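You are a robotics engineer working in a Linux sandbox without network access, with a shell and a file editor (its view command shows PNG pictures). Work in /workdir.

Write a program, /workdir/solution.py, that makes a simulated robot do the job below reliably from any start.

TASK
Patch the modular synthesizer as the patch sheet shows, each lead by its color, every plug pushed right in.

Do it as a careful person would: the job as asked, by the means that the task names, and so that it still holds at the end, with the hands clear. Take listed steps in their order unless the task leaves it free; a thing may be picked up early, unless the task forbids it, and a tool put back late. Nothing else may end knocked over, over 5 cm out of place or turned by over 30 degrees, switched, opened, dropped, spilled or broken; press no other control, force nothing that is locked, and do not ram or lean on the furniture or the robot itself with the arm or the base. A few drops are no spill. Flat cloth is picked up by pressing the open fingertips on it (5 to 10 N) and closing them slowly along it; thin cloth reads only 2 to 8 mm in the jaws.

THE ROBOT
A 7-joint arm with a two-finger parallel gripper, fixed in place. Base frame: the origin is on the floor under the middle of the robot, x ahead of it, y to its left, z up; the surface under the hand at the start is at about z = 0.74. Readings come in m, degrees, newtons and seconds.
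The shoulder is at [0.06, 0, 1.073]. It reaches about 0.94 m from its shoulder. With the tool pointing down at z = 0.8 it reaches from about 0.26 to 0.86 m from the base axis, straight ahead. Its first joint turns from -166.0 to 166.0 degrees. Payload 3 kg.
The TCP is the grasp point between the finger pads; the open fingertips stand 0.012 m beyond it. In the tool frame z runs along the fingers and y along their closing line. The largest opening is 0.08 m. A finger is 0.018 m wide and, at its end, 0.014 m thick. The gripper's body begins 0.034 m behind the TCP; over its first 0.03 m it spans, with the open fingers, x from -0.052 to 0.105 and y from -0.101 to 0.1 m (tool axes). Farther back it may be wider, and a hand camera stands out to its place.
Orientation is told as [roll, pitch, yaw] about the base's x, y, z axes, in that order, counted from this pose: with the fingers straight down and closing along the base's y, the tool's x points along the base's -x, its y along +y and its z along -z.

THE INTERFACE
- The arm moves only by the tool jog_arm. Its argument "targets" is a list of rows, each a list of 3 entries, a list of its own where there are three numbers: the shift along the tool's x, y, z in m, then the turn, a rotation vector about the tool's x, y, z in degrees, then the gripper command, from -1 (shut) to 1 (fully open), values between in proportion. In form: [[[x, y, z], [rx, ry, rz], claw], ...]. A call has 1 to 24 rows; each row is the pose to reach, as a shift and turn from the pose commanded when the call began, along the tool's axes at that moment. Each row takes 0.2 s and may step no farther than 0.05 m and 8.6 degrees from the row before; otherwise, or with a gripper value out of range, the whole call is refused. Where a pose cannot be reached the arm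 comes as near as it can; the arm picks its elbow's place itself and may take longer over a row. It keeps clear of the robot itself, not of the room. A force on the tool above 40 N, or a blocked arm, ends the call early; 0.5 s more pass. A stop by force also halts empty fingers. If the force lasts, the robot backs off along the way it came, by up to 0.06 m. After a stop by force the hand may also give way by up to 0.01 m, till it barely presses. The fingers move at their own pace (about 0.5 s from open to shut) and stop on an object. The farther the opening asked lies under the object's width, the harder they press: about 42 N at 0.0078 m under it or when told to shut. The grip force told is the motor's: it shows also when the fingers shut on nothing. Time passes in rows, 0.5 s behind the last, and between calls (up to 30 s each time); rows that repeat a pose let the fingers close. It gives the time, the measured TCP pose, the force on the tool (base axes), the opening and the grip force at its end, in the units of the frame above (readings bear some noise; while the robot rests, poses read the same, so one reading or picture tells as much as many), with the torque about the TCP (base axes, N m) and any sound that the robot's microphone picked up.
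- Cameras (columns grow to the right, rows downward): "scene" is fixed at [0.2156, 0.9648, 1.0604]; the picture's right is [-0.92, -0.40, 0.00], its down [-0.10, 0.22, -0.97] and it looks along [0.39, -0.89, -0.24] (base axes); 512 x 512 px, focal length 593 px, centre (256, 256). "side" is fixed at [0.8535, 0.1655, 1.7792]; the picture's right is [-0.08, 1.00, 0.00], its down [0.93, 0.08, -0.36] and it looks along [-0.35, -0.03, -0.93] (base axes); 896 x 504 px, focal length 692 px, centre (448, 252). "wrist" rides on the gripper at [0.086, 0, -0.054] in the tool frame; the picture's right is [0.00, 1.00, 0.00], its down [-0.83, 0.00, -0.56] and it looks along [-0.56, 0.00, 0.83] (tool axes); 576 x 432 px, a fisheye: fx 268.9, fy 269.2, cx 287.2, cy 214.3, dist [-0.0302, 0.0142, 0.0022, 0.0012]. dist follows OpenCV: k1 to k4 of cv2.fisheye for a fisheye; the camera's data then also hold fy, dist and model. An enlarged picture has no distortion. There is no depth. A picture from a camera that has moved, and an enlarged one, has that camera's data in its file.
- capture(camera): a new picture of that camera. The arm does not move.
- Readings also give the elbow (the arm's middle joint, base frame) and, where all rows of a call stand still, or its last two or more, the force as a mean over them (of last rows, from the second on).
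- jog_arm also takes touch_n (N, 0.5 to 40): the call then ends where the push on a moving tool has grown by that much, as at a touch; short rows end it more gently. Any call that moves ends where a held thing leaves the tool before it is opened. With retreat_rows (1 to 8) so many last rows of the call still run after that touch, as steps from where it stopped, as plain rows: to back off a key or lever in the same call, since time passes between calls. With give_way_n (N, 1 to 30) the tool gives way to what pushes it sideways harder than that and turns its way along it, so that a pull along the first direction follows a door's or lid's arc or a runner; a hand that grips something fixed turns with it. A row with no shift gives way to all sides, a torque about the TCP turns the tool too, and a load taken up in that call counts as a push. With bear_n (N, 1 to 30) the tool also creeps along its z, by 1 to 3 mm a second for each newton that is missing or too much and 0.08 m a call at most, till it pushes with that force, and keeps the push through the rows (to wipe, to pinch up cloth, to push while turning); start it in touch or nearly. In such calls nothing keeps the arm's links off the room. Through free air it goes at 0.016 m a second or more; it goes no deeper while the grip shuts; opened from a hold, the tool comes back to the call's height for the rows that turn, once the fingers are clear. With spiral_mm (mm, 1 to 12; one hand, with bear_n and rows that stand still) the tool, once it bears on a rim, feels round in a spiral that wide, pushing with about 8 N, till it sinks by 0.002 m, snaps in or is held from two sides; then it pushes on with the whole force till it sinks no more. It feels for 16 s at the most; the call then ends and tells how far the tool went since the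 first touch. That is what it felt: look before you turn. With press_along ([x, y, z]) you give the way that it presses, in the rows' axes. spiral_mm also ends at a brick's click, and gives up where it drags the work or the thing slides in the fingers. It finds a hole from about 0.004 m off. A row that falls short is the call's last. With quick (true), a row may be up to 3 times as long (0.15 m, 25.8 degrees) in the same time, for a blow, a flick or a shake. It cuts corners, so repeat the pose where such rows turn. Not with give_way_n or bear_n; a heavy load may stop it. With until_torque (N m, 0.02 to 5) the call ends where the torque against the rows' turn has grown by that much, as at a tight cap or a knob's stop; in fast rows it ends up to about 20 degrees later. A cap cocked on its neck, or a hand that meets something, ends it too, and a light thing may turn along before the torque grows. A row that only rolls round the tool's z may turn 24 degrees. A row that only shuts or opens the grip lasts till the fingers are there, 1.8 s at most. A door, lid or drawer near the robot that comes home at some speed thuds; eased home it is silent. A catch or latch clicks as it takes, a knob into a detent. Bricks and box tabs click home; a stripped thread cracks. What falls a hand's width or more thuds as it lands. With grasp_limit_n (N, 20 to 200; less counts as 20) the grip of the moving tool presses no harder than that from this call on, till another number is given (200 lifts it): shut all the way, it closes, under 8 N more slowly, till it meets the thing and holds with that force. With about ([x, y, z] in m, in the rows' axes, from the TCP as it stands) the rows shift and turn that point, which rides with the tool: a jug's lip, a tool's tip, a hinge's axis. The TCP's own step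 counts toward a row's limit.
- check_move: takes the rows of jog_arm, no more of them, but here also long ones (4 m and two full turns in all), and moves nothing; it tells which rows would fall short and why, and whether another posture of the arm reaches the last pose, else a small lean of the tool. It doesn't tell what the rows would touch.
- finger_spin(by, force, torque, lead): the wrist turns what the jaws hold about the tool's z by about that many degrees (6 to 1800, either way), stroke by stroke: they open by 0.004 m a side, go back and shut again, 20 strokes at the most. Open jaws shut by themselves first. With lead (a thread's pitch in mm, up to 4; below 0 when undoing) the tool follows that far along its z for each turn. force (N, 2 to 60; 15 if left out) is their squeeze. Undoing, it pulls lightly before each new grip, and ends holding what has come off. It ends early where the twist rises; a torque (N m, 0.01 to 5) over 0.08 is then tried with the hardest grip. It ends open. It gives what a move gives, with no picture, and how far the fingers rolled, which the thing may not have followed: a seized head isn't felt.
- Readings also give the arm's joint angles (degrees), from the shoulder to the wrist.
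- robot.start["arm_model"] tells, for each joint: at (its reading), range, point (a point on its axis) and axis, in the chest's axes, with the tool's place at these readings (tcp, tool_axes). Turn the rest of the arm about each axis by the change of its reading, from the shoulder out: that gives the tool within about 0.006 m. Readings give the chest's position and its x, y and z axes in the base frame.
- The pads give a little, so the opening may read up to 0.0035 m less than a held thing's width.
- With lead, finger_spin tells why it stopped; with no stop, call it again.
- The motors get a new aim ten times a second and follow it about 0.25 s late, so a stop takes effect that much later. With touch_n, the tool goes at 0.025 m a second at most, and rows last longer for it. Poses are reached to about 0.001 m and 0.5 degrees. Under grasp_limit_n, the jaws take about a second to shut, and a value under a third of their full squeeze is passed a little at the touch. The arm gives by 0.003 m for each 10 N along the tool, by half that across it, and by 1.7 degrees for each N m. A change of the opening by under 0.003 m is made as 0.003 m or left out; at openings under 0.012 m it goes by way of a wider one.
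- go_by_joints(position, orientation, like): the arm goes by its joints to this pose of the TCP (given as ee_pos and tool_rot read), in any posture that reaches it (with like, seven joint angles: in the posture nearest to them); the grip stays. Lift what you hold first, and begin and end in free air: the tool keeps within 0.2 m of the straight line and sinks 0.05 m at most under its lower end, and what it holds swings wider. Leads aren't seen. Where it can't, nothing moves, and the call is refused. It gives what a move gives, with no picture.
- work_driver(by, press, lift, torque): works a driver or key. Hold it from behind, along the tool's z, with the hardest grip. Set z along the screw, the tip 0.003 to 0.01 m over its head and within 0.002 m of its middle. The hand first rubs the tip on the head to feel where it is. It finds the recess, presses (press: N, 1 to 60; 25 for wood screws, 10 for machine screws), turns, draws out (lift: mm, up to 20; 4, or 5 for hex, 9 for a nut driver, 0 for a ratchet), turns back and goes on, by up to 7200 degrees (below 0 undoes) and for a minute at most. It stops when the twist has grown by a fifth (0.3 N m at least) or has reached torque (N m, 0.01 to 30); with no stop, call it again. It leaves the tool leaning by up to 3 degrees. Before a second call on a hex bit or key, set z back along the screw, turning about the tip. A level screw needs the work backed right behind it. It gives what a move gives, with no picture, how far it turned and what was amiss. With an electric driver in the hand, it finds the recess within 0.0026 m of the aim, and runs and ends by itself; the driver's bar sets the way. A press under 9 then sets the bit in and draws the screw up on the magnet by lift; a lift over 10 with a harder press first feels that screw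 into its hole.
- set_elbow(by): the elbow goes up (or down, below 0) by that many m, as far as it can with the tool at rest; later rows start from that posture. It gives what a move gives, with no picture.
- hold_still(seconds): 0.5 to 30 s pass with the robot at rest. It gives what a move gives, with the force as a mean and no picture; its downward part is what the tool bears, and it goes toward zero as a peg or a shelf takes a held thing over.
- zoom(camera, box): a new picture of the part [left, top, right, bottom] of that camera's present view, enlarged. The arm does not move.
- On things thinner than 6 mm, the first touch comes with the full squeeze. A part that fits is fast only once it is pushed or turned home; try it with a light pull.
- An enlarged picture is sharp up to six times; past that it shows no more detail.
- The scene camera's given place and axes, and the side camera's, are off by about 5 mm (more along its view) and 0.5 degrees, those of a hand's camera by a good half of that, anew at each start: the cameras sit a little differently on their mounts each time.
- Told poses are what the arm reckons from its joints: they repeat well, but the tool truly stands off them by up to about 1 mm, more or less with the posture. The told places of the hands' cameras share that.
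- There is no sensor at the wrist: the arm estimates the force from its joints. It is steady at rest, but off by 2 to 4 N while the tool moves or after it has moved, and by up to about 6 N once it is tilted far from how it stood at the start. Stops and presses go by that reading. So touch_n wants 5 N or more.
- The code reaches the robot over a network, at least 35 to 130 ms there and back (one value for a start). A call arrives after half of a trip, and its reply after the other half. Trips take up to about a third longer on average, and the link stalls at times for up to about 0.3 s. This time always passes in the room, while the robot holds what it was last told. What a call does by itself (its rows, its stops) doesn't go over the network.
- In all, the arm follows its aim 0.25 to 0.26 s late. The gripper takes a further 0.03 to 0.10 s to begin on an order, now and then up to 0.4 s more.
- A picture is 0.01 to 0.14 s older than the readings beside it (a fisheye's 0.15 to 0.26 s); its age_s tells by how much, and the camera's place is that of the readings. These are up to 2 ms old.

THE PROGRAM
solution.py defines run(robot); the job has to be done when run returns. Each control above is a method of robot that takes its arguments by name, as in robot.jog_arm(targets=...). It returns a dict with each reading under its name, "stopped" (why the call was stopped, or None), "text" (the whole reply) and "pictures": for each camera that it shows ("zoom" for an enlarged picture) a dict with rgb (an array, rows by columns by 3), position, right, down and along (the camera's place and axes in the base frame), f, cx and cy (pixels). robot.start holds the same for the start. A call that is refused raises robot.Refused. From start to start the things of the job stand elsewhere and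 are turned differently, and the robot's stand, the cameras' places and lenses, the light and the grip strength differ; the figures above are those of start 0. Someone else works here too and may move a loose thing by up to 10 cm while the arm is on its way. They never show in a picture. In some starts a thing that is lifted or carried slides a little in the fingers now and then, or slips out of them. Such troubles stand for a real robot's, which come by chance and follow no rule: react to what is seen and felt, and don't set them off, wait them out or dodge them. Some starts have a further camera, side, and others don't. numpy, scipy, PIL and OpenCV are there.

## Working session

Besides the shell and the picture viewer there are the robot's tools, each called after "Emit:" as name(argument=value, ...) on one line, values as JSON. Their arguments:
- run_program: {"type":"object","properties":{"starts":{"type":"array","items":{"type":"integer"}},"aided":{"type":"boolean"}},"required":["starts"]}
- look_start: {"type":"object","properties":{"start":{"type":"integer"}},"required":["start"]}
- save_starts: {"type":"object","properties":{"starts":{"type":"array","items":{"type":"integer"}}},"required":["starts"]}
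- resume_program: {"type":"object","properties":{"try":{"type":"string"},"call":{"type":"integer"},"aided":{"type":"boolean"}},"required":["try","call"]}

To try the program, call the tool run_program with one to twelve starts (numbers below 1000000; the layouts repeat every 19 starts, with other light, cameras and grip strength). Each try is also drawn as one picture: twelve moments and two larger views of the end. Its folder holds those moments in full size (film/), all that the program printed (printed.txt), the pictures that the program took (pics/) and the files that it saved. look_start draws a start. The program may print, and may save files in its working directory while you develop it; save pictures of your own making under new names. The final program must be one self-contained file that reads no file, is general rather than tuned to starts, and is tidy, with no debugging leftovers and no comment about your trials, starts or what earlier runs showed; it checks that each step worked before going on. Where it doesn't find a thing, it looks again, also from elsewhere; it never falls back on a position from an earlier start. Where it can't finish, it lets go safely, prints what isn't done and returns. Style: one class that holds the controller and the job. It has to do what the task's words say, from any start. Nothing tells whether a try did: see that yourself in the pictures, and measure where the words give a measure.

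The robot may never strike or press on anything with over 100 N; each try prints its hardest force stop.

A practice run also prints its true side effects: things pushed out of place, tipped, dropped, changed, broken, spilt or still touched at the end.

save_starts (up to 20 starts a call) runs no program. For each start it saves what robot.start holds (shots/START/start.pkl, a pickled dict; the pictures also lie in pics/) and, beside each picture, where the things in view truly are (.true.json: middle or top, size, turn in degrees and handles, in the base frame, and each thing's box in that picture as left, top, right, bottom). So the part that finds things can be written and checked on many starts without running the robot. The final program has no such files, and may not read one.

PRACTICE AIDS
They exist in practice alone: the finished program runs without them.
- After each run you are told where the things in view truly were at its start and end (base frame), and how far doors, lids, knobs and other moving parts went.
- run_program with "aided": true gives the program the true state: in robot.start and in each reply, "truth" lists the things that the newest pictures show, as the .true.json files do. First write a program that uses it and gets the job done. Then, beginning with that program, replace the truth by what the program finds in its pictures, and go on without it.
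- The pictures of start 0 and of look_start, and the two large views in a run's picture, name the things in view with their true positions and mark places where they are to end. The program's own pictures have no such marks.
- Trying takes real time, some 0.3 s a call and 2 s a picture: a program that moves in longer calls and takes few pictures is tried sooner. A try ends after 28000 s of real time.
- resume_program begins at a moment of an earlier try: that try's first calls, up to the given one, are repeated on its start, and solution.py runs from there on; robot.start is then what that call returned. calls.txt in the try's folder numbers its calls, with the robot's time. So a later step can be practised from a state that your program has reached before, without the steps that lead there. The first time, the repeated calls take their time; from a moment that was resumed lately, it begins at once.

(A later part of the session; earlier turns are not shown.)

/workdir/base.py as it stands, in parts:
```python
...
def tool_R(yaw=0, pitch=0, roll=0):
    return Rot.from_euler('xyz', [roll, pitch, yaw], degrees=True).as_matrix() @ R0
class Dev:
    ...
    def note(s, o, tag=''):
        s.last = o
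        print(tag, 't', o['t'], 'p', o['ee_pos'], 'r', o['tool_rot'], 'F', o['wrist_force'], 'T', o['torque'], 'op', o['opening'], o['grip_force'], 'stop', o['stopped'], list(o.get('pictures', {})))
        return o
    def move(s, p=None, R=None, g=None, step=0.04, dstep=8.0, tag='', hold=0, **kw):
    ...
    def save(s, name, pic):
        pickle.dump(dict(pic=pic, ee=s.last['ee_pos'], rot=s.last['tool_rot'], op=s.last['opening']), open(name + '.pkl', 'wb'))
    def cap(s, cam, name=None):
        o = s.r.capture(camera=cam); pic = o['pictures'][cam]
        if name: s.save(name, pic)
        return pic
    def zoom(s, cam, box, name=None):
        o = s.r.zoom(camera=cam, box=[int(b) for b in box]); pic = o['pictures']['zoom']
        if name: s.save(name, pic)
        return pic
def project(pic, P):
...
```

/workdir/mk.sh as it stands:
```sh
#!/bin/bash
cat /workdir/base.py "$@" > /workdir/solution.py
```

Emit:
run_program(starts=[0], aided=true)

```text
start 0: the program ran to its end; ended at 14 s after 13 calls; force stops 0; side effects: none; picture: runs/002_start0/film.png
truly, at the start (base frame, m): yellow patch lead middle [0.513, 0.003, 0.743]; yellow patch plug middle [0.415, -0.041, 0.746], turned -56.0 degrees; yellow patch plug middle [0.436, -0.072, 0.746], turned -56.0 degrees; green patch lead middle [0.605, 0.535, 0.743]; green patch plug middle [0.498, 0.52, 0.746], turned -72.0 degrees; green patch plug middle [0.51, 0.484, 0.746], turned -72.0 degrees; red patch lead middle [0.657, -0.258, 0.743]; red patch plug middle [0.563, -0.205, 0.746], turned -109.0 degrees; red patch plug middle [0.55, -0.24, 0.746], turned -109.0 degrees; blue patch lead middle [0.521, 0.394, 0.743]; blue patch plug middle [0.415, 0.375, 0.746], turned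 -70.0 degrees; blue patch plug middle [0.428, 0.34, 0.746], turned -70.0 degrees; purple patch lead middle [0.529, -0.263, 0.743]; purple patch plug middle [0.42, -0.254, 0.746], turned -60.0 degrees; purple patch plug middle [0.439, -0.287, 0.746], turned -60.0 degrees; modular synthesizer middle [0.587, 0.159, 0.77], turned -85.0 degrees
truly, at the end (base frame, m): yellow patch lead middle [0.513, 0.003, 0.743]; yellow patch plug middle [0.415, -0.041, 0.746], turned -56.0 degrees; yellow patch plug middle [0.436, -0.072, 0.746], turned -56.0 degrees; green patch lead middle [0.605, 0.535, 0.743]; green patch plug middle [0.498, 0.52, 0.746], turned -72.0 degrees; green patch plug middle [0.51, 0.484, 0.746], turned -72.0 degrees; red patch lead middle [0.657, -0.258, 0.743]; red patch plug middle [0.563, -0.205, 0.746], turned -109.0 degrees; red patch plug middle [0.55, -0.24, 0.746], turned -109.0 degrees; blue patch lead middle [0.521, 0.394, 0.743]; blue patch plug middle [0.415, 0.375, 0.746], turned -70.0 degrees; blue patch plug middle [0.428, 0.34, 0.746], turned -70.0 degrees; purple patch lead middle [0.529, -0.263, 0.743]; purple patch plug middle [0.42, -0.254, 0.746], turned -60.0 degrees; purple patch plug middle [0.439, -0.287, 0.746], turned -60.0 degrees; modular synthesizer middle [0.587, 0.159, 0.77], turned -85.0 degrees
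oot_top_z': [0.74, 0.752]}, {'name': 'purple patch plug', 'centre': [0.439, -0.287, 0.746], 'size': [0.012, 0.012, 0.051], 'yaw': -60.0, 'tilt': 90, 'foot_top_z': [0.74, 0.752]}, {'name': 'modular synthesizer', 'centre': [0.587, 0.159, 0.77], 'size': [0.41, 0.148, 0.06], 'yaw': -85.0, 'tilt': 0, 'foot_top_z': [0.74, 0.801]}]
['Refused', 'start']
 t 2.2 p [0.5504, 0.1604, 0.9498] r [-0.1, 24.9, 5.1] F [0.2, 1.1, 1.4] T [-0.02, -0.05, 0.02] op 0.0799 0.1 stop None []
t: 2.2
ee_pos: [0.5504, 0.1604, 0.9498]
tool_rot: [-0.1, 24.9, 5.1]
wrist_force: [0.2, 1.1, 1.4]
torque: [-0.02, -0.05, 0.02]
opening: 0.0799
grip_force: 0.1
joint angles: [22.9, 17.0, -6.9, 112.1, 6.6, 75.8, 7.7]
elbow: [0.221, 0.0569, 1.3512]
joints allow a turn about the tool's z of: [110.0, -220.0]
chest position: [0.0002, 0.0002, 1.0729]
chest axes: [[1.0, 0.0, -0.0001], [0.0, 1.0, -0.0001], [0.0001, 0.0001, 1.0]] 0.7518284320831299
['stopped', 'text', 't', 'ee_pos', 'tool_rot', 'wrist_force', 'torque', 'opening', 'grip_force', 'joint angles', 'elbow', "joints allow a turn about the tool's z of", 'chest position', 'chest axes', 'truth', 'pictures']
{'position': array([0.4945, 0.1552, 1.0355]), 'right': array([-0.0891,  0.996 , -0.002 ]), 'down': array([0.983 , 0.0883, 0.161 ]), 'along': array([ 0.1606,  0.0124, -0.987 ]), 'f': 268.9, 'cx': 287.2, 'cy': 214.3, 'fy': 269.2, 'dist': array([-0.0302,  0.0142,  0.0022,  0.0012]), 'model': 'fisheye', 'age_s': 0.182} 0.6069927215576172
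[283.11353578 267.6691756 ]
{'position': array([0.4942, 0.1551, 1.0353]), 'right': array([-0.0891,  0.996 , -0.002 ]), 'down': array([0.983 , 0.0883, 0.1609]), 'along': array([ 0.1605,  0.0123, -0.987 ]), 'f': 187.1, 'cx': 298.0, 'cy': 219.0, 'age_s': 0.175} (576, 576, 3) 0.46450138092041016
{'position': array([0.4941, 0.155 , 1.035 ]), 'right': array([-0.089 ,  0.996 , -0.0021]), 'down': array([0.983 , 0.0882, 0.161 ]), 'along': array([ 0.1606,  0.0122, -0.987 ]), 'f': 1443.0, 'cx': 312.8, 'cy': -15.0, 'age_s': 0.168} (576, 576, 3)
 t 4.3 p [0.4295, -0.0553, 0.8404] r [0.1, 25.1, 34.1] F [0.9, -0.2, 1.0] T [0.19, 0.16, -0.05] op 0.0799 0.0 stop None []
 t 5.8 p [0.4301, -0.055, 0.9493] r [-0.2, 0.0, 23.2] F [-1.9, -0.6, -0.5] T [0.13, -0.22, -0.04] op 0.0799 0.0 stop None []
 t 9.9 p [0.3994, 0.4994, 0.9501] r [0.1, 0.1, 23.0] F [-0.6, -0.7, 0.9] T [0.26, 0.02, 0.05] op 0.0799 0.0 stop None []
 t 13.8 p [0.3995, 0.5002, 0.9501] r [-0.1, 0.2, 112.9] F [-0.2, -0.7, 0.9] T [0.13, 0.02, 0.03] op 0.0799 0.0 stop None []
```

```bash
cd /workdir; ls -R runs/002_start0 | head -60; cat runs/002_start0/calls.txt; cat > montage.py <<'EOF'
import sys, pickle
from PIL import Image
import numpy as np
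def load(f):
    if f.endswith('.pkl'): return Image.fromarray(pickle.load(open(f,'rb'))['pic']['rgb'])
    return Image.open(f).convert('RGB')
out=sys.argv[1]; n=int(sys.argv[2]); sc=float(sys.argv[3]); ims=[load(f) for f in sys.argv[4:]]
ims=[i.resize((int(i.size[0]*sc),int(i.size[1]*sc)),Image.LANCZOS) for i in ims]
w=max(i.size[0] for i in ims); h=max(i.size[1] for i in ims)
M=Image.new('RGB',(w*n,h*((len(ims)+n-1)//n)))
for i,im in enumerate(ims): M.paste(im,((i%n)*w,(i//n)*h))
M.save(out)
EOF
python3 montage.py view/m.png 3 1 runs/002_start0/pics/*zoom*.png runs/002_start0/pics/*wrist*.png
```

```text
runs/002_start0:
calls.txt
film
film.png
pics
printed.txt
s1.pkl
solution.py
w1.pkl
w2.pkl
z1.pkl
z2.pkl
z3.pkl
z4.pkl
z5.pkl

runs/002_start0/film:
00_0s.png
01_0s.png
02_6s.png
03_6s.png
04_6s.png
05_6s.png
06_10s.png
07_10s.png
08_10s.png
09_10s.png
10_14s.png
11_14s.png

runs/002_start0/pics:
000_scene.json
000_scene.png
000_side.json
000_side.png
000_wrist.json
000_wrist.png
002_wrist.json
002_wrist.png
003_zoom.json
003_zoom.png
004_zoom.json
004_zoom.png
006_wrist.json
006_wrist.png
007_zoom.json
007_zoom.png
011_scene.json
011_scene.png
012_zoom.json
012_zoom.png
014_zoom.json
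014_zoom.png
1 2.2 s jog_arm
2 2.2 s capture
3 2.3 s zoom
4 2.3 s zoom
5 4.3 s jog_arm
6 4.4 s capture
7 4.4 s zoom
8 5.8 s jog_arm
9 9.9 s jog_arm
10 10.0 s capture
11 10.0 s zoom
12 13.8 s jog_arm
13 13.8 s zoom
```

View /workdir/view/m.png

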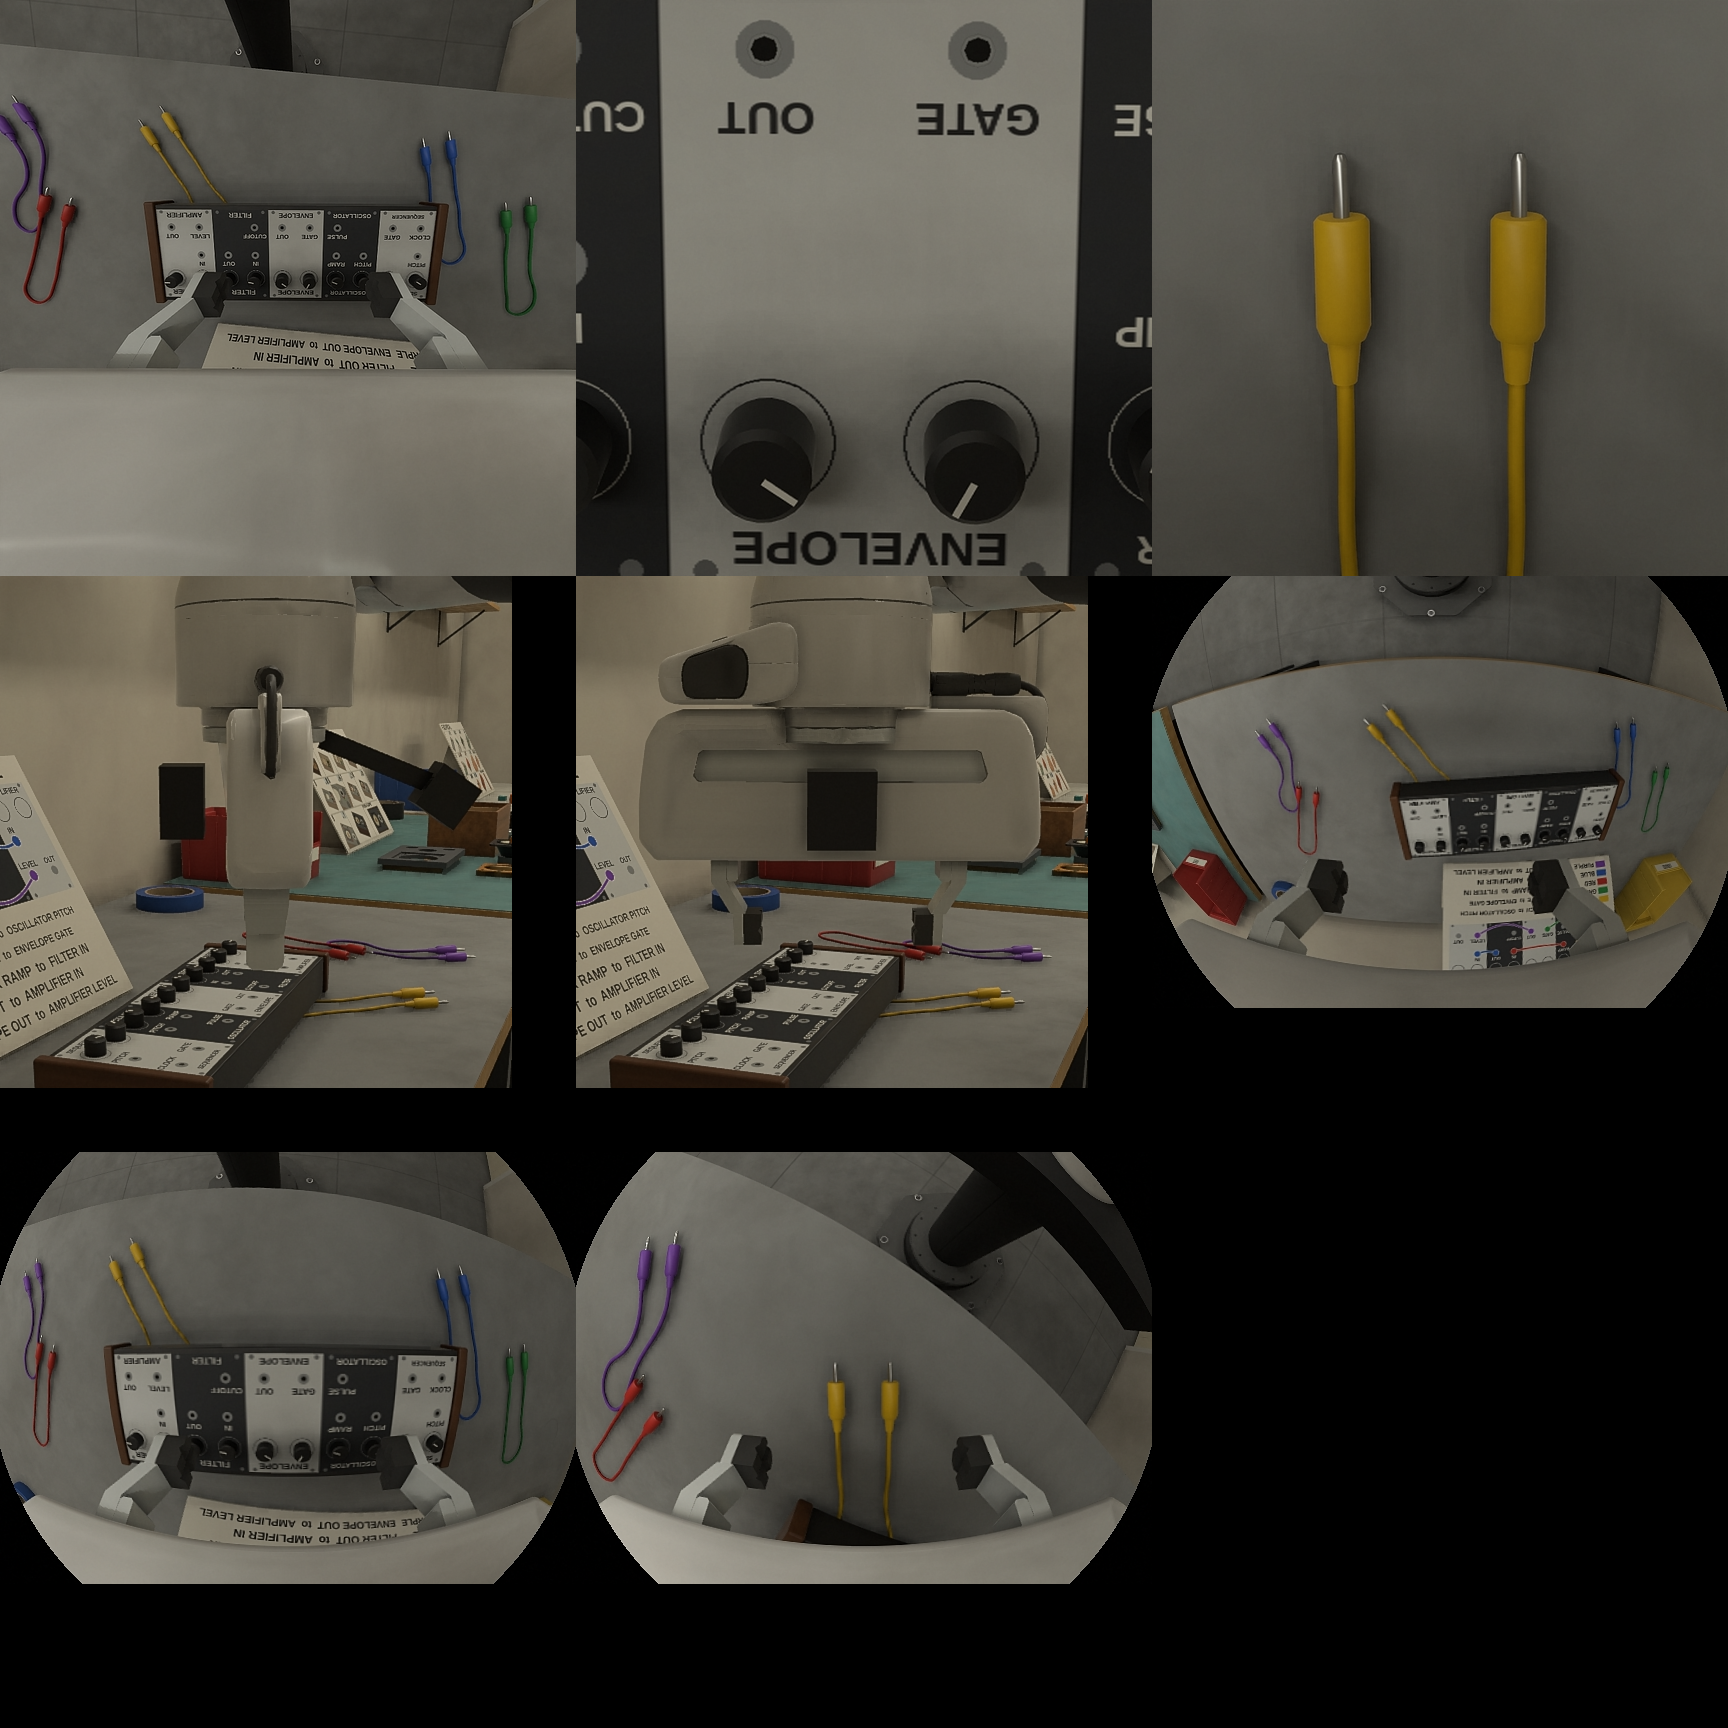

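```bash
cd /workdir; cat > e2.py <<'EOF'
CAM = np.array([0.086, 0, -0.054]); ALONG = np.array([-0.56, 0, 0.83])
def look(d, target, dist, yaw, pitch, roll=0):
    R = tool_R(yaw, pitch, roll)
    p = np.array(target) - dist * R @ ALONG - R @ CAM
    d.move(p, R); d.r.hold_still(seconds=0.8)
def run(robot):
    d = Dev(robot)
    C = np.array([0.587, 0.159, 0.785]); a = np.radians(5); u = np.array([np.cos(a), np.sin(a), 0]); v = np.array([-u[1], u[0], 0])
    k = 0
    for (yaw, pitch, off, dist) in [(5, 34, 0, 0.30), (5, 34, 0.12, 0.25), (5, 34, -0.12, 0.25), (5, 0, 0.0, 0.30), (5, 0, 0.1, 0.25), (5, 0, -0.1, 0.25), (65, 5, 0, 0.3), (-55, 5, 0, 0.3), (5, -20, 0, 0.3)]:
        look(d, C + off * v - 0.02 * u, dist, yaw, pitch)
        pic = d.cap('wrist', f'w{k}')
        for j, o in enumerate((-0.14, 0, 0.14)):
            c = project(pic, C + o * v)
            h = 80
            if h < c[0] < 576 - h and h < c[1] < 432 - h:
                d.zoom('wrist', [c[0]-h, c[1]-h, c[0]+h, c[1]+h], f'z{k}_{j}')
        k += 1
    d.move(C + [-0.1, 0, 0.15], tool_R(5), g=-1)
    for name, P in [('panel', C + 0.0 * v), ('table', C - 0.2 * u + 0.05 * v), ('cheek', C + 0.2 * v - 0.04 * u)]:
        z0 = 0.775 if name == 'table' else 0.82
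        d.move([P[0], P[1], 0.86]); d.move([P[0], P[1], z0]); d.r.hold_still(seconds=0.5)
        o = d.move([P[0], P[1], z0 - 0.04], step=0.002, touch_n=5, tag=name)
        d.note(d.r.hold_still(seconds=0.5), name)
        d.move([P[0], P[1], 0.86])
EOF
./mk.sh e2.py
```

```text
(no output)
```

Emit:
run_program(starts=[0])

```text
start 0: the program ran to its end; ended at 68 s after 71 calls; force stops 0; side effects: none; picture: runs/003_start0/film.png
truly, at the start (base frame, m): yellow patch lead middle [0.513, 0.003, 0.743]; yellow patch plug middle [0.415, -0.041, 0.746], turned -56.0 degrees; yellow patch plug middle [0.436, -0.072, 0.746], turned -56.0 degrees; green patch lead middle [0.605, 0.535, 0.743]; green patch plug middle [0.498, 0.52, 0.746], turned -72.0 degrees; green patch plug middle [0.51, 0.484, 0.746], turned -72.0 degrees; red patch lead middle [0.657, -0.258, 0.743]; red patch plug middle [0.563, -0.205, 0.746], turned -109.0 degrees; red patch plug middle [0.55, -0.24, 0.746], turned -109.0 degrees; blue patch lead middle [0.521, 0.394, 0.743]; blue patch plug middle [0.415, 0.375, 0.746], turned -70.0 degrees; blue patch plug middle [0.428, 0.34, 0.746], turned -70.0 degrees; purple patch lead middle [0.529, -0.263, 0.743]; purple patch plug middle [0.42, -0.254, 0.746], turned -60.0 degrees; purple patch plug middle [0.439, -0.287, 0.746], turned -60.0 degrees; modular synthesizer middle [0.587, 0.159, 0.77], turned -85.0 degrees
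truly, at the end (base frame, m): yellow patch lead middle [0.513, 0.003, 0.743]; yellow patch plug middle [0.415, -0.041, 0.746], turned -56.0 degrees; yellow patch plug middle [0.436, -0.072, 0.746], turned -56.0 degrees; green patch lead middle [0.605, 0.535, 0.743]; green patch plug middle [0.498, 0.52, 0.746], turned -72.0 degrees; green patch plug middle [0.51, 0.484, 0.746], turned -72.0 degrees; red patch lead middle [0.657, -0.258, 0.743]; red patch plug middle [0.563, -0.205, 0.746], turned -109.0 degrees; red patch plug middle [0.55, -0.24, 0.746], turned -109.0 degrees; blue patch lead middle [0.521, 0.394, 0.743]; blue patch plug middle [0.415, 0.375, 0.746], turned -70.0 degrees; blue patch plug middle [0.428, 0.34, 0.746], turned -70.0 degrees; purple patch lead middle [0.529, -0.263, 0.743]; purple patch plug middle [0.42, -0.254, 0.746], turned -60.0 degrees; purple patch plug middle [0.439, -0.287, 0.746], turned -60.0 degrees; modular synthesizer middle [0.587, 0.159, 0.77], turned -85.0 degrees
one []
 t 50.5 p [0.3831, 0.1919, 0.7746] r [-0.1, 0.1, 5.2] F [-0.1, -0.7, 0.5] T [0.15, 0.0, 0.14] op 0.0 32.6 stop None []
table t 55.0 p [0.3838, 0.1928, 0.7527] r [-0.1, 0.0, 5.2] F [-1.4, 0.0, 0.5] T [0.09, -0.05, 0.08] op 0.0 32.8 stop stopped in row 15: the force on the tool changed by as much as was asked; the commanded pose now lies on the row's line, as far along as the tool got []
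t: 55.0
ee_pos: [0.3838, 0.1928, 0.7527]
tool_rot: [-0.1, 0.0, 5.2]
wrist_force: [-1.4, 0.0, 0.5]
torque: [0.09, -0.05, 0.08]
opening: 0.0
grip_force: 32.8
joint angles: [35.6, 20.8, -1.9, 156.4, 12.0, 3.0, 16.6]
elbow: [0.2148, 0.1083, 1.339]
joints allow a turn about the tool's z of: [140.0, -290.0]
chest position: [-0.0, 0.0001, 1.0729]
chest axes: [[1.0, 0.0, 0.0], [0.0, 1.0, 0.0], [0.0, 0.0, 1.0]]
stopped in row 15: the force on the tool changed by as much as was asked; the commanded pose now lies on the row's line, as far along as the tool got
table t 56.1 p [0.3838, 0.1929, 0.7527] r [-0.1, 0.0, 5.2] F [-1.6, -0.1, 0.6] T [0.1, -0.06, 0.09] op 0.0 32.4 stop None []
 t 58.0 p [0.3836, 0.1919, 0.8599] r [-0.1, 0.0, 5.2] F [-0.4, -0.1, -0.2] T [0.11, -0.03, 0.03] op 0.0 32.2 stop None []
 t 60.5 p [0.5306, 0.3528, 0.8611] r [-0.1, 0.0, 5.2] F [-1.1, -0.4, 0.5] T [0.13, -0.07, 0.06] op 0.0 32.7 stop None []
 t 61.5 p [0.5306, 0.3533, 0.8206] r [-0.1, 0.0, 5.2] F [0.9, 0.4, 1.0] T [0.12, 0.16, 0.13] op 0.0 32.7 stop None []
cheek t 65.6 p [0.5299, 0.3527, 0.802] r [-0.1, 0.0, 5.2] F [0.1, 0.3, 0.7] T [0.04, 0.04, 0.14] op 0.0 32.7 stop stopped in row 12: the force on the tool changed by as much as was asked; the commanded pose now lies on the row's line, as far along as the tool got []
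t: 65.6
ee_pos: [0.5299, 0.3527, 0.802]
tool_rot: [-0.1, 0.0, 5.2]
wrist_force: [0.1, 0.3, 0.7]
torque: [0.04, 0.04, 0.14]
opening: 0.0
grip_force: 32.7
joint angles: [43.5, 31.7, -6.3, 118.2, 6.4, 30.5, 27.4]
elbow: [0.237, 0.1561, 1.2989]
joints allow a turn about the tool's z of: [120.0, -280.0]
chest position: [-0.0, 0.0001, 1.0729]
chest axes: [[1.0, 0.0, 0.0], [0.0, 1.0, 0.0], [0.0, 0.0, 1.0]]
stopped in row 12: the force on the tool changed by as much as was asked; the commanded pose now lies on the row's line, as far along as the tool got
cheek t 66.6 p [0.5299, 0.3527, 0.802] r [-0.1, 0.0, 5.2] F [0.4, 0.6, 0.3] T [0.02, 0.03, 0.12] op 0.0 32.8 stop None []
 t 67.8 p [0.5298, 0.3549, 0.8599] r [-0.1, 0.0, 5.2] F [-0.7, 0.3, 0.9] T [0.17, -0.07, 0.08] op 0.0 32.6 stop None []
```

```bash
cd /workdir; grep -E "^(panel|table|cheek)" runs/003_start0/printed.txt | cut -c1-150; ls runs/003_start0/*.pkl | xargs -n1 basename | tr '\n' ' '; python3 montage.py view/m.png 3 0.9 runs/003_start0/z0_*.pkl runs/003_start0/z3_*.pkl runs/003_start0/z8_*.pkl
```

```text
panel t 45.4 p [0.5867, 0.1587, 0.799] r [-0.1, 0.0, 5.2] F [-1.3, 0.5, 1.6] T [0.09, -0.08, 0.12] op 0.0 32.7 stop stopped in row 13: the force on th
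panel t 46.4 p [0.5867, 0.1589, 0.799] r [-0.1, 0.0, 5.2] F [-1.3, 0.6, 1.4] T [0.09, -0.1, 0.12] op 0.0 32.5 stop None []
table t 55.0 p [0.3838, 0.1928, 0.7527] r [-0.1, 0.0, 5.2] F [-1.4, 0.0, 0.5] T [0.09, -0.05, 0.08] op 0.0 32.8 stop stopped in row 15: the force on t
table t 56.1 p [0.3838, 0.1929, 0.7527] r [-0.1, 0.0, 5.2] F [-1.6, -0.1, 0.6] T [0.1, -0.06, 0.09] op 0.0 32.4 stop None []
cheek t 65.6 p [0.5299, 0.3527, 0.802] r [-0.1, 0.0, 5.2] F [0.1, 0.3, 0.7] T [0.04, 0.04, 0.14] op 0.0 32.7 stop stopped in row 12: the force on the 
cheek t 66.6 p [0.5299, 0.3527, 0.802] r [-0.1, 0.0, 5.2] F [0.4, 0.6, 0.3] T [0.02, 0.03, 0.12] op 0.0 32.8 stop None []
w0.pkl w1.pkl w2.pkl w3.pkl w4.pkl w5.pkl w6.pkl w7.pkl w8.pkl z0_0.pkl z0_1.pkl z0_2.pkl z1_1.pkl z1_2.pkl z2_0.pkl z2_1.pkl z3_0.pkl z3_1.pkl z3_2.pkl z4_0.pkl z4_1.pkl z4_2.pkl z5_0.pkl z5_1.pkl z5_2.pkl z6_0.pkl z6_1.pkl z6_2.pkl z7_0.pkl z7_1.pkl z7_2.pkl z8_0.pkl z8_1.pkl z8_2.pkl 
```

View /workdir/view/m.png

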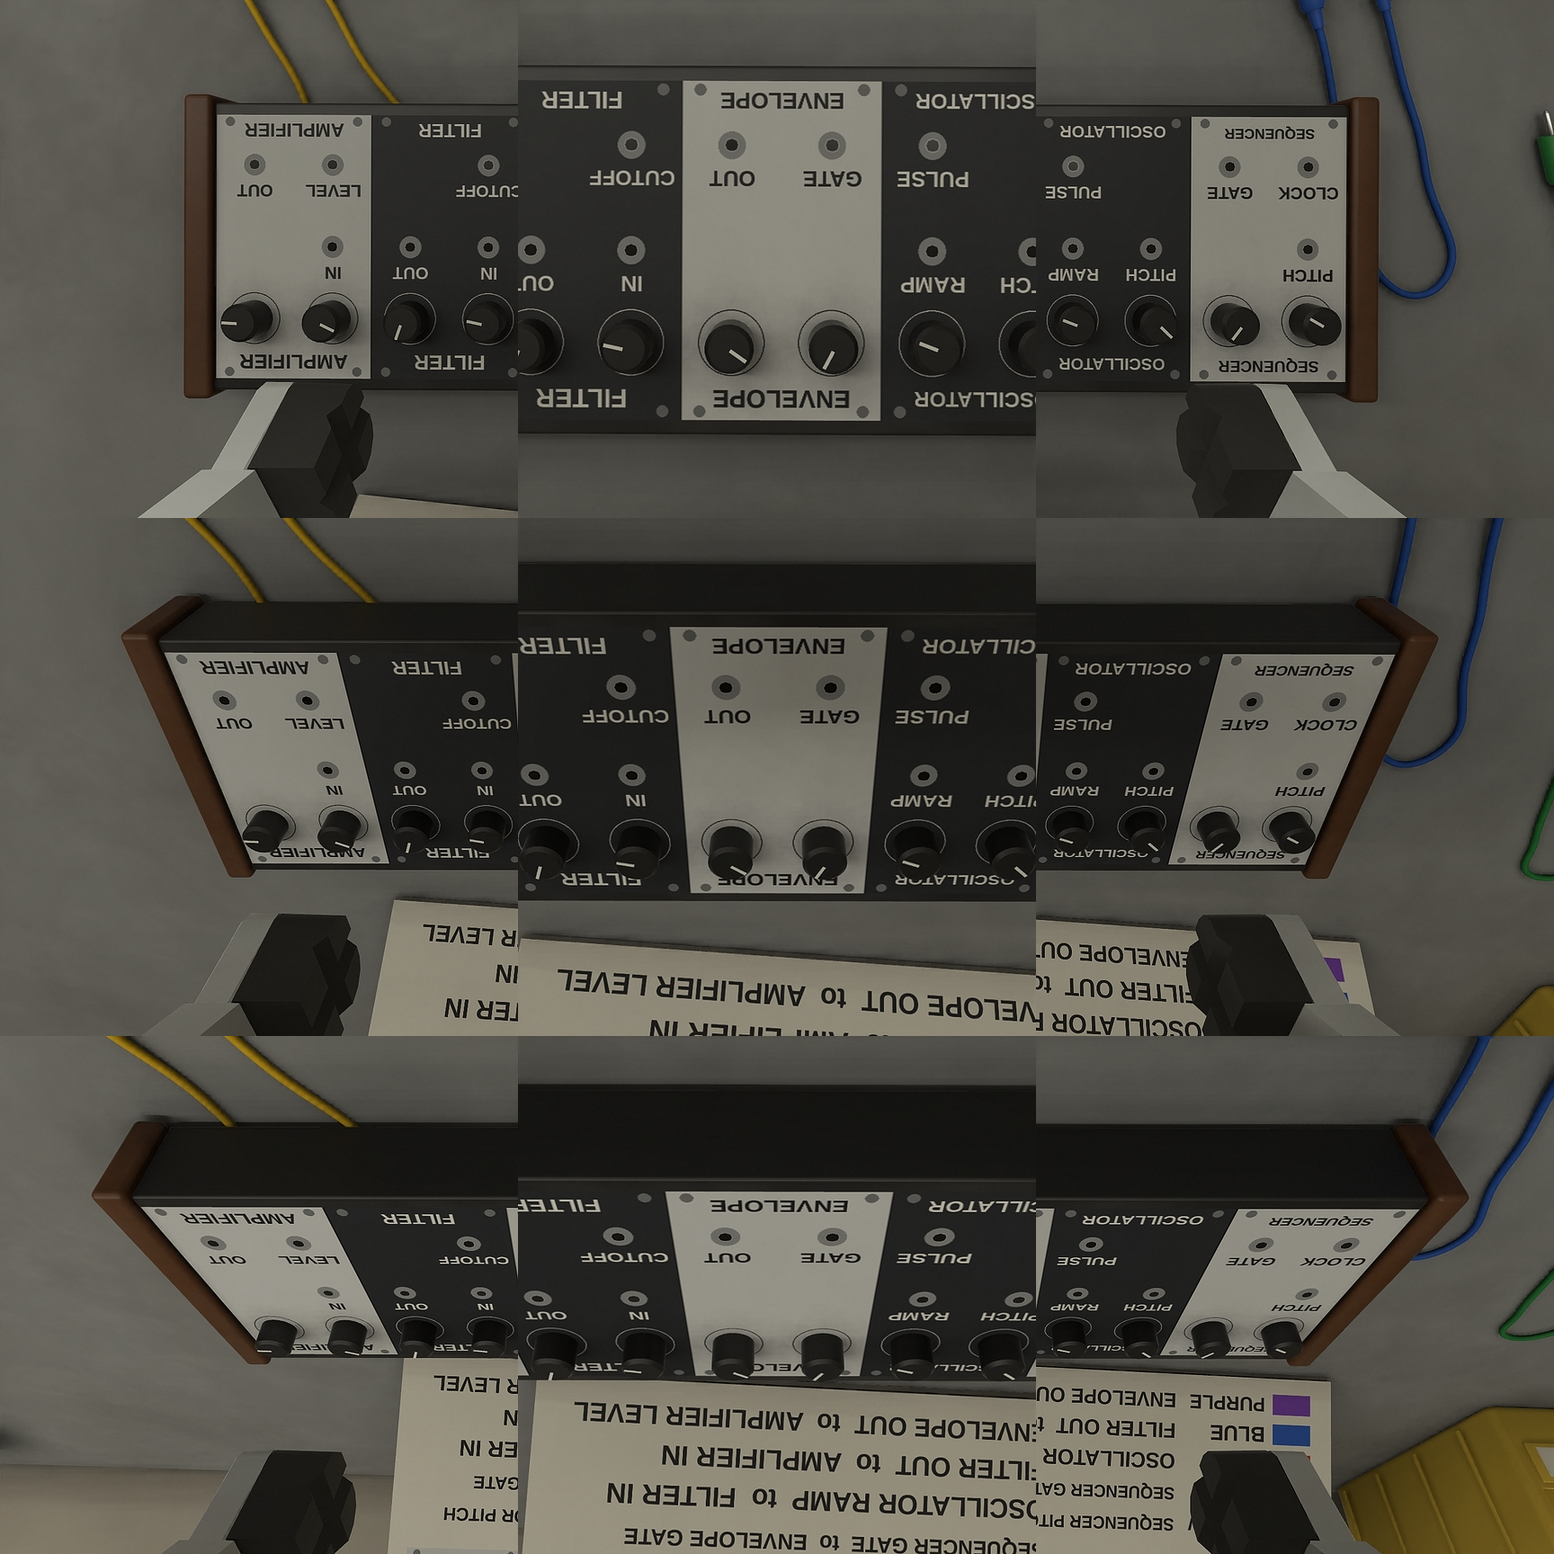

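```bash
cd /workdir; cat > ba.py <<'EOF'
import glob,pickle,sys
from base import *
from scipy.optimize import least_squares
fs=sorted(glob.glob('runs/003_start0/z*.pkl'))
C=np.array([0.587,0.159,0.7863]); a=np.radians(5); u=np.array([np.cos(a),np.sin(a),0]); v=np.array([-u[1],u[0],0])
J=[(0,4.5),(-1,4.5),(-1,3.5),(0,2.5),(0,1.5),(-1,1.5),(-1,.5),(-1,-.5),(0,-1.5),(-1,-1.5),(0,-2.5),(0,-3.5),(-1,-3.5),(-1,-4.5)]
J=np.array([(r*0.04,c*0.038) for r,c in J])
obs=[]
for f in fs:
    D=pickle.load(open(f,'rb')); pic=D['pic']; g=cv2.cvtColor(pic['rgb'],cv2.COLOR_RGB2GRAY).astype(np.float32)
    for j,(ju,jv) in enumerate(J):
        P=C+ju*u+jv*v; c=project(pic,P)
        if not (30<c[0]<546 and 30<c[1]<546): continue
        res=0.0002; n=75
        gg=np.arange(-n,n+1)*res
        G=P+gg[:,None,None]*u+gg[None,:,None]*v
        px=project(pic,G).astype(np.float32)
        im=cv2.remap(g,px[...,0],px[...,1],cv2.INTER_LINEAR)
        # radial gradient along circle r=5.3mm
        rr=np.hypot(*np.meshgrid(np.arange(-36,37),np.arange(-36,37)))*res*1000
        white=abs(round(jv/0.076))%2==0
        t=np.where(rr<2.4,20,np.where(rr<5.3,85,135 if white else 30)).astype(np.float32)
        t=cv2.GaussianBlur(t,(0,0),1.2)
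        m=cv2.matchTemplate(im,t,cv2.TM_CCOEFF_NORMED); _,mx,_,(x,y)=cv2.minMaxLoc(m)
        if mx<0.75 or x in(0,m.shape[1]-1) or y in (0,m.shape[0]-1): print('skip',f,j,mx); continue
        dx=0.5*(m[y,x-1]-m[y,x+1])/(m[y,x-1]-2*mx+m[y,x+1]); dy=0.5*(m[y-1,x]-m[y+1,x])/(m[y-1,x]-2*mx+m[y+1,x])
        Q=P+(y+dy+36-n)*res*u+(x+dx+36-n)*res*v
        obs.append((f,j,project(pic,Q),pic,mx))
print(len(obs))
def corr(pic,x):
    M=np.stack([pic['right'],pic['down'],pic['along']],1)
    M2=M@Rot.from_rotvec(x[3:6]).as_matrix()
    return dict(pic,position=pic['position']+M@x[:3],right=M2[:,0],down=M2[:,1],along=M2[:,2])
def resid(x):
    P=x[7:].reshape(-1,2); r=[]
    for f,j,px,pic,_ in obs:
        r.append(project(corr(pic,x),C+P[j,0]*u+P[j,1]*v+[0,0,x[6]])-px)
    return np.concatenate(r)
x0=np.r_[np.zeros(7),J.ravel()]
s=least_squares(resid,x0,x_scale=0.001,loss='soft_l1')
print(np.round(s.x[:3]*1000,2),np.degrees(s.x[3:6]),s.x[6]); print(np.round(s.x[7:].reshape(-1,2)*1000,2))
r=s.fun.reshape(-1,2)
for f in fs:
    k=[i for i,o in enumerate(obs) if o[0]==f]
    if k: print(f[-9:],len(k),np.round(r[k].mean(0),2),np.round(r[k].std(0),2), round(obs[k[0]][3]['f']))
pickle.dump(s.x,open('ba0.pkl','wb'))
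# rectified panel
out=[]
for f in ['z0_0','z0_1','z0_2']:
    pic=corr(pickle.load(open(f'runs/003_start0/{f}.pkl','rb'))['pic'],s.x)
    U=np.arange(85,-85,-0.25)/1000; V=np.arange(215,-215,-0.25)/1000
    px=project(pic,C+[0,0,s.x[6]]+U[:,None,None]*u+V[None,:,None]*v).astype(np.float32)
    out.append(cv2.remap(pic['rgb'],px[...,0],px[...,1],cv2.INTER_LINEAR))
o=out[0].copy(); o[:,:560]=out[2][:,:560]; o[:,560:1160]=out[1][:,560:1160]
cv2.imwrite('view/panel.png',o[...,::-1])
EOF
python3 ba.py
```

```text
149
[ 0.55  0.16 -3.73] [-0.00052438 -0.06890556 -0.01075222] 0.0010459240599827743
[[ 4.7000e-01  1.7189e+02]
 [-3.9490e+01  1.7205e+02]
 [-3.9630e+01  1.3400e+02]
 [ 1.5000e-01  9.5810e+01]
 [ 3.0000e-02  5.7770e+01]
 [-3.9910e+01  5.7940e+01]
 [-4.0050e+01  1.9910e+01]
 [-4.0190e+01 -1.8050e+01]
 [-3.9000e-01 -5.6280e+01]
 [-4.0330e+01 -5.6120e+01]
 [-5.3000e-01 -9.4260e+01]
 [-6.4000e-01 -1.3231e+02]
 [-4.0600e+01 -1.3215e+02]
 [-4.0750e+01 -1.7021e+02]]
/z0_0.pkl 6 [0.   0.07] [0.06 0.08] 692
/z0_1.pkl 6 [ 0.03 -0.22] [0.07 0.11] 890
/z0_2.pkl 6 [ 0.08 -0.27] [0.04 0.06] 693
/z1_1.pkl 7 [-0.28  0.51] [0.12 0.16] 681
/z1_2.pkl 4 [-0.17 -0.14] [0.06 0.08] 879
/z2_0.pkl 4 [-0.15  0.04] [0.13 0.13] 879
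/z2_1.pkl 7 [ 0.43 -0.37] [0.2 0.2] 683
/z3_0.pkl 6 [ 0.36 -0.29] [0.05 0.04] 708
/z3_1.pkl 6 [ 0.48 -0.25] [0.06 0.04] 893
/z3_2.pkl 6 [ 0.34 -0.19] [0.04 0.02] 706
/z4_0.pkl 6 [-0.09 -0.03] [0.03 0.05] 419
/z4_1.pkl 7 [-0.19 -0.1 ] [0.1  0.05] 752
/z4_2.pkl 4 [-0.08 -0.11] [0.06 0.09] 860
/z5_0.pkl 4 [-0.26  0.01] [0.08 0.06] 860
/z5_1.pkl 7 [-0.76  0.25] [0.17 0.09] 750
/z5_2.pkl 6 [-0.58  0.31] [0.18 0.06] 422
/z6_0.pkl 5 [0.04 0.21] [0.04 0.07] 645
/z6_1.pkl 8 [0.01 0.34] [0.06 0.1 ] 891
/z6_2.pkl 6 [0.16 0.49] [0.04 0.08] 772
/z7_0.pkl 6 [ 0.22 -0.12] [0.05 0.08] 771
/z7_1.pkl 9 [-0.01  0.26] [0.07 0.18] 892
/z7_2.pkl 5 [0.33 0.22] [0.11 0.03] 650
/z8_0.pkl 6 [ 0.05 -0.52] [0.04 0.15] 715
/z8_1.pkl 6 [ 0.   -0.32] [0.07 0.17] 899
/z8_2.pkl 6 [-0.01  0.03] [0.03 0.07] 714
```

View /workdir/view/panel.png

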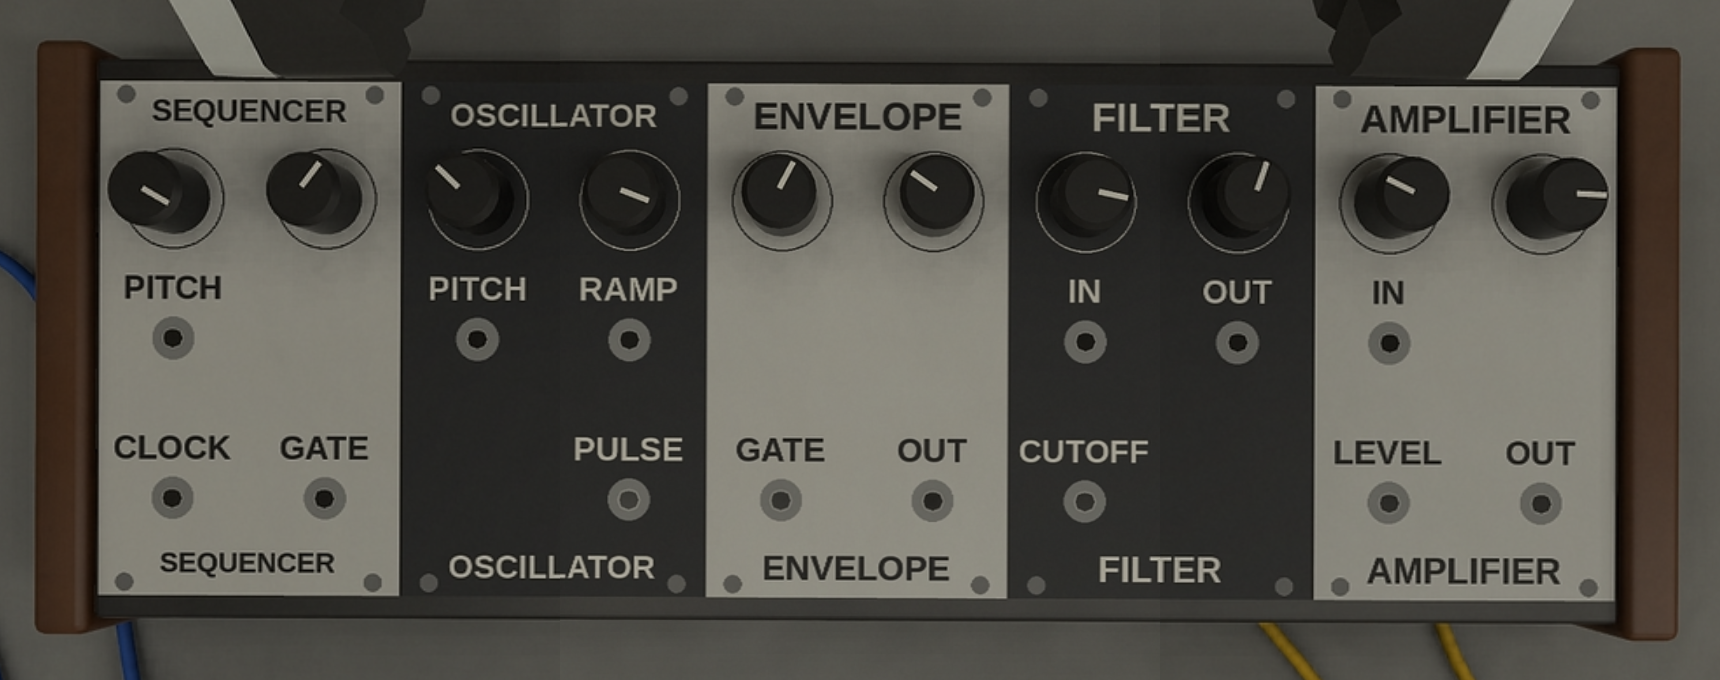

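```bash
cd /workdir; cat > t1.py <<'EOF'
import glob,pickle,json
from base import *
x=pickle.load(open('ba0.pkl','rb'))
def corr(pic,x):
    M=np.stack([pic['right'],pic['down'],pic['along']],1)
    M2=M@Rot.from_rotvec(x[3:6]).as_matrix()
    return dict(pic,position=pic['position']+M@x[:3],right=M2[:,0],down=M2[:,1],along=M2[:,2])
pic=corr(pickle.load(open('runs/002_start0/z3.pkl','rb'))['pic'],x)
a=np.radians(34); u=np.array([np.cos(a),np.sin(a),0]); v=np.array([-u[1],u[0],0])
C=np.array([0.415,-0.041,0.7467])
U=np.arange(-40,60,0.1)/1000; V=np.arange(-15,15,0.1)/1000
px=project(pic,C+U[None,:,None]*u+V[:,None,None]*v).astype(np.float32)
im=cv2.remap(pic['rgb'],px[...,0],px[...,1],cv2.INTER_CUBIC)
for k in range(0,1000,50): cv2.line(im,(k,0),(k,20 if k%100 else 40),(255,255,255),1)
cv2.imwrite('view/plug.png',im[...,::-1])
m=(im[...,0].astype(int)-im[...,2])>30
for k in range(100,700,10): print(round(U[k]*1000),m[:,k].sum()/10,end=' | ')
# top views of all layouts
outs=[]
for i in range(19):
    d=pickle.load(open(f'shots/{i}/start.pkl','rb'))
    best=None
    for cam in ('side','scene'):
        pic=d['pictures'][cam]
        s=-pic['along'][2]
        if best is None or s>best[0]: best=(s,pic)
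    pic=best[1]
    X=np.arange(1.15,-0.3,-0.003); Y=np.arange(1.15,-0.65,-0.003)
    G=np.stack(np.broadcast_arrays(X[:,None],Y[None,:],0.74),-1)
    px=project(pic,G).astype(np.float32)
    px[((G-pic['position'])@pic['along'])<0]=-1
    im=cv2.remap(pic['rgb'],px[...,0],px[...,1],cv2.INTER_LINEAR)
    im=np.clip(im*(110/np.median(pic['rgb'])),0,255).astype(np.uint8)
    o=(int(1.15/0.003),int(1.15/0.003))
    for r in (0.3,0.6,0.85): cv2.circle(im,o,int(r/0.003),(0,255,255),1)
    cv2.putText(im,str(i),(10,30),0,1,(255,255,255),2)
    outs.append(im)
outs.append(outs[0]*0)
M=np.vstack([np.hstack(outs[k:k+4]) for k in range(0,20,4)])
cv2.imwrite('view/tops.png',cv2.resize(M[...,::-1],None,fx=0.8,fy=0.8,interpolation=cv2.INTER_AREA))
EOF
python3 t1.py
```

```text
-30 0.0 | -29 0.0 | -28 0.0 | -27 0.0 | -26 0.0 | -25 0.0 | -24 0.0 | -23 0.0 | -22 0.0 | -21 0.0 | -20 0.0 | -19 0.0 | -18 0.0 | -17 0.0 | -16 0.0 | -15 0.0 | -14 0.0 | -13 1.3 | -12 8.8 | -11 12.1 | -10 12.3 | -9 12.4 | -8 12.4 | -7 12.3 | -6 12.4 | -5 12.4 | -4 12.3 | -3 12.4 | -2 12.3 | -1 12.2 | 0 12.3 | 1 12.3 | 2 12.3 | 3 12.3 | 4 12.3 | 5 12.3 | 6 12.3 | 7 12.3 | 8 12.2 | 9 12.2 | 10 12.3 | 11 12.3 | 12 12.2 | 13 11.8 | 14 11.0 | 15 10.1 | 16 8.8 | 17 7.4 | 18 7.2 | 19 7.0 | 20 6.8 | 21 6.6 | 22 6.4 | 23 6.1 | 24 5.9 | 25 5.7 | 26 4.6 | 27 4.0 | 28 4.0 | 29 4.0 | 
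```

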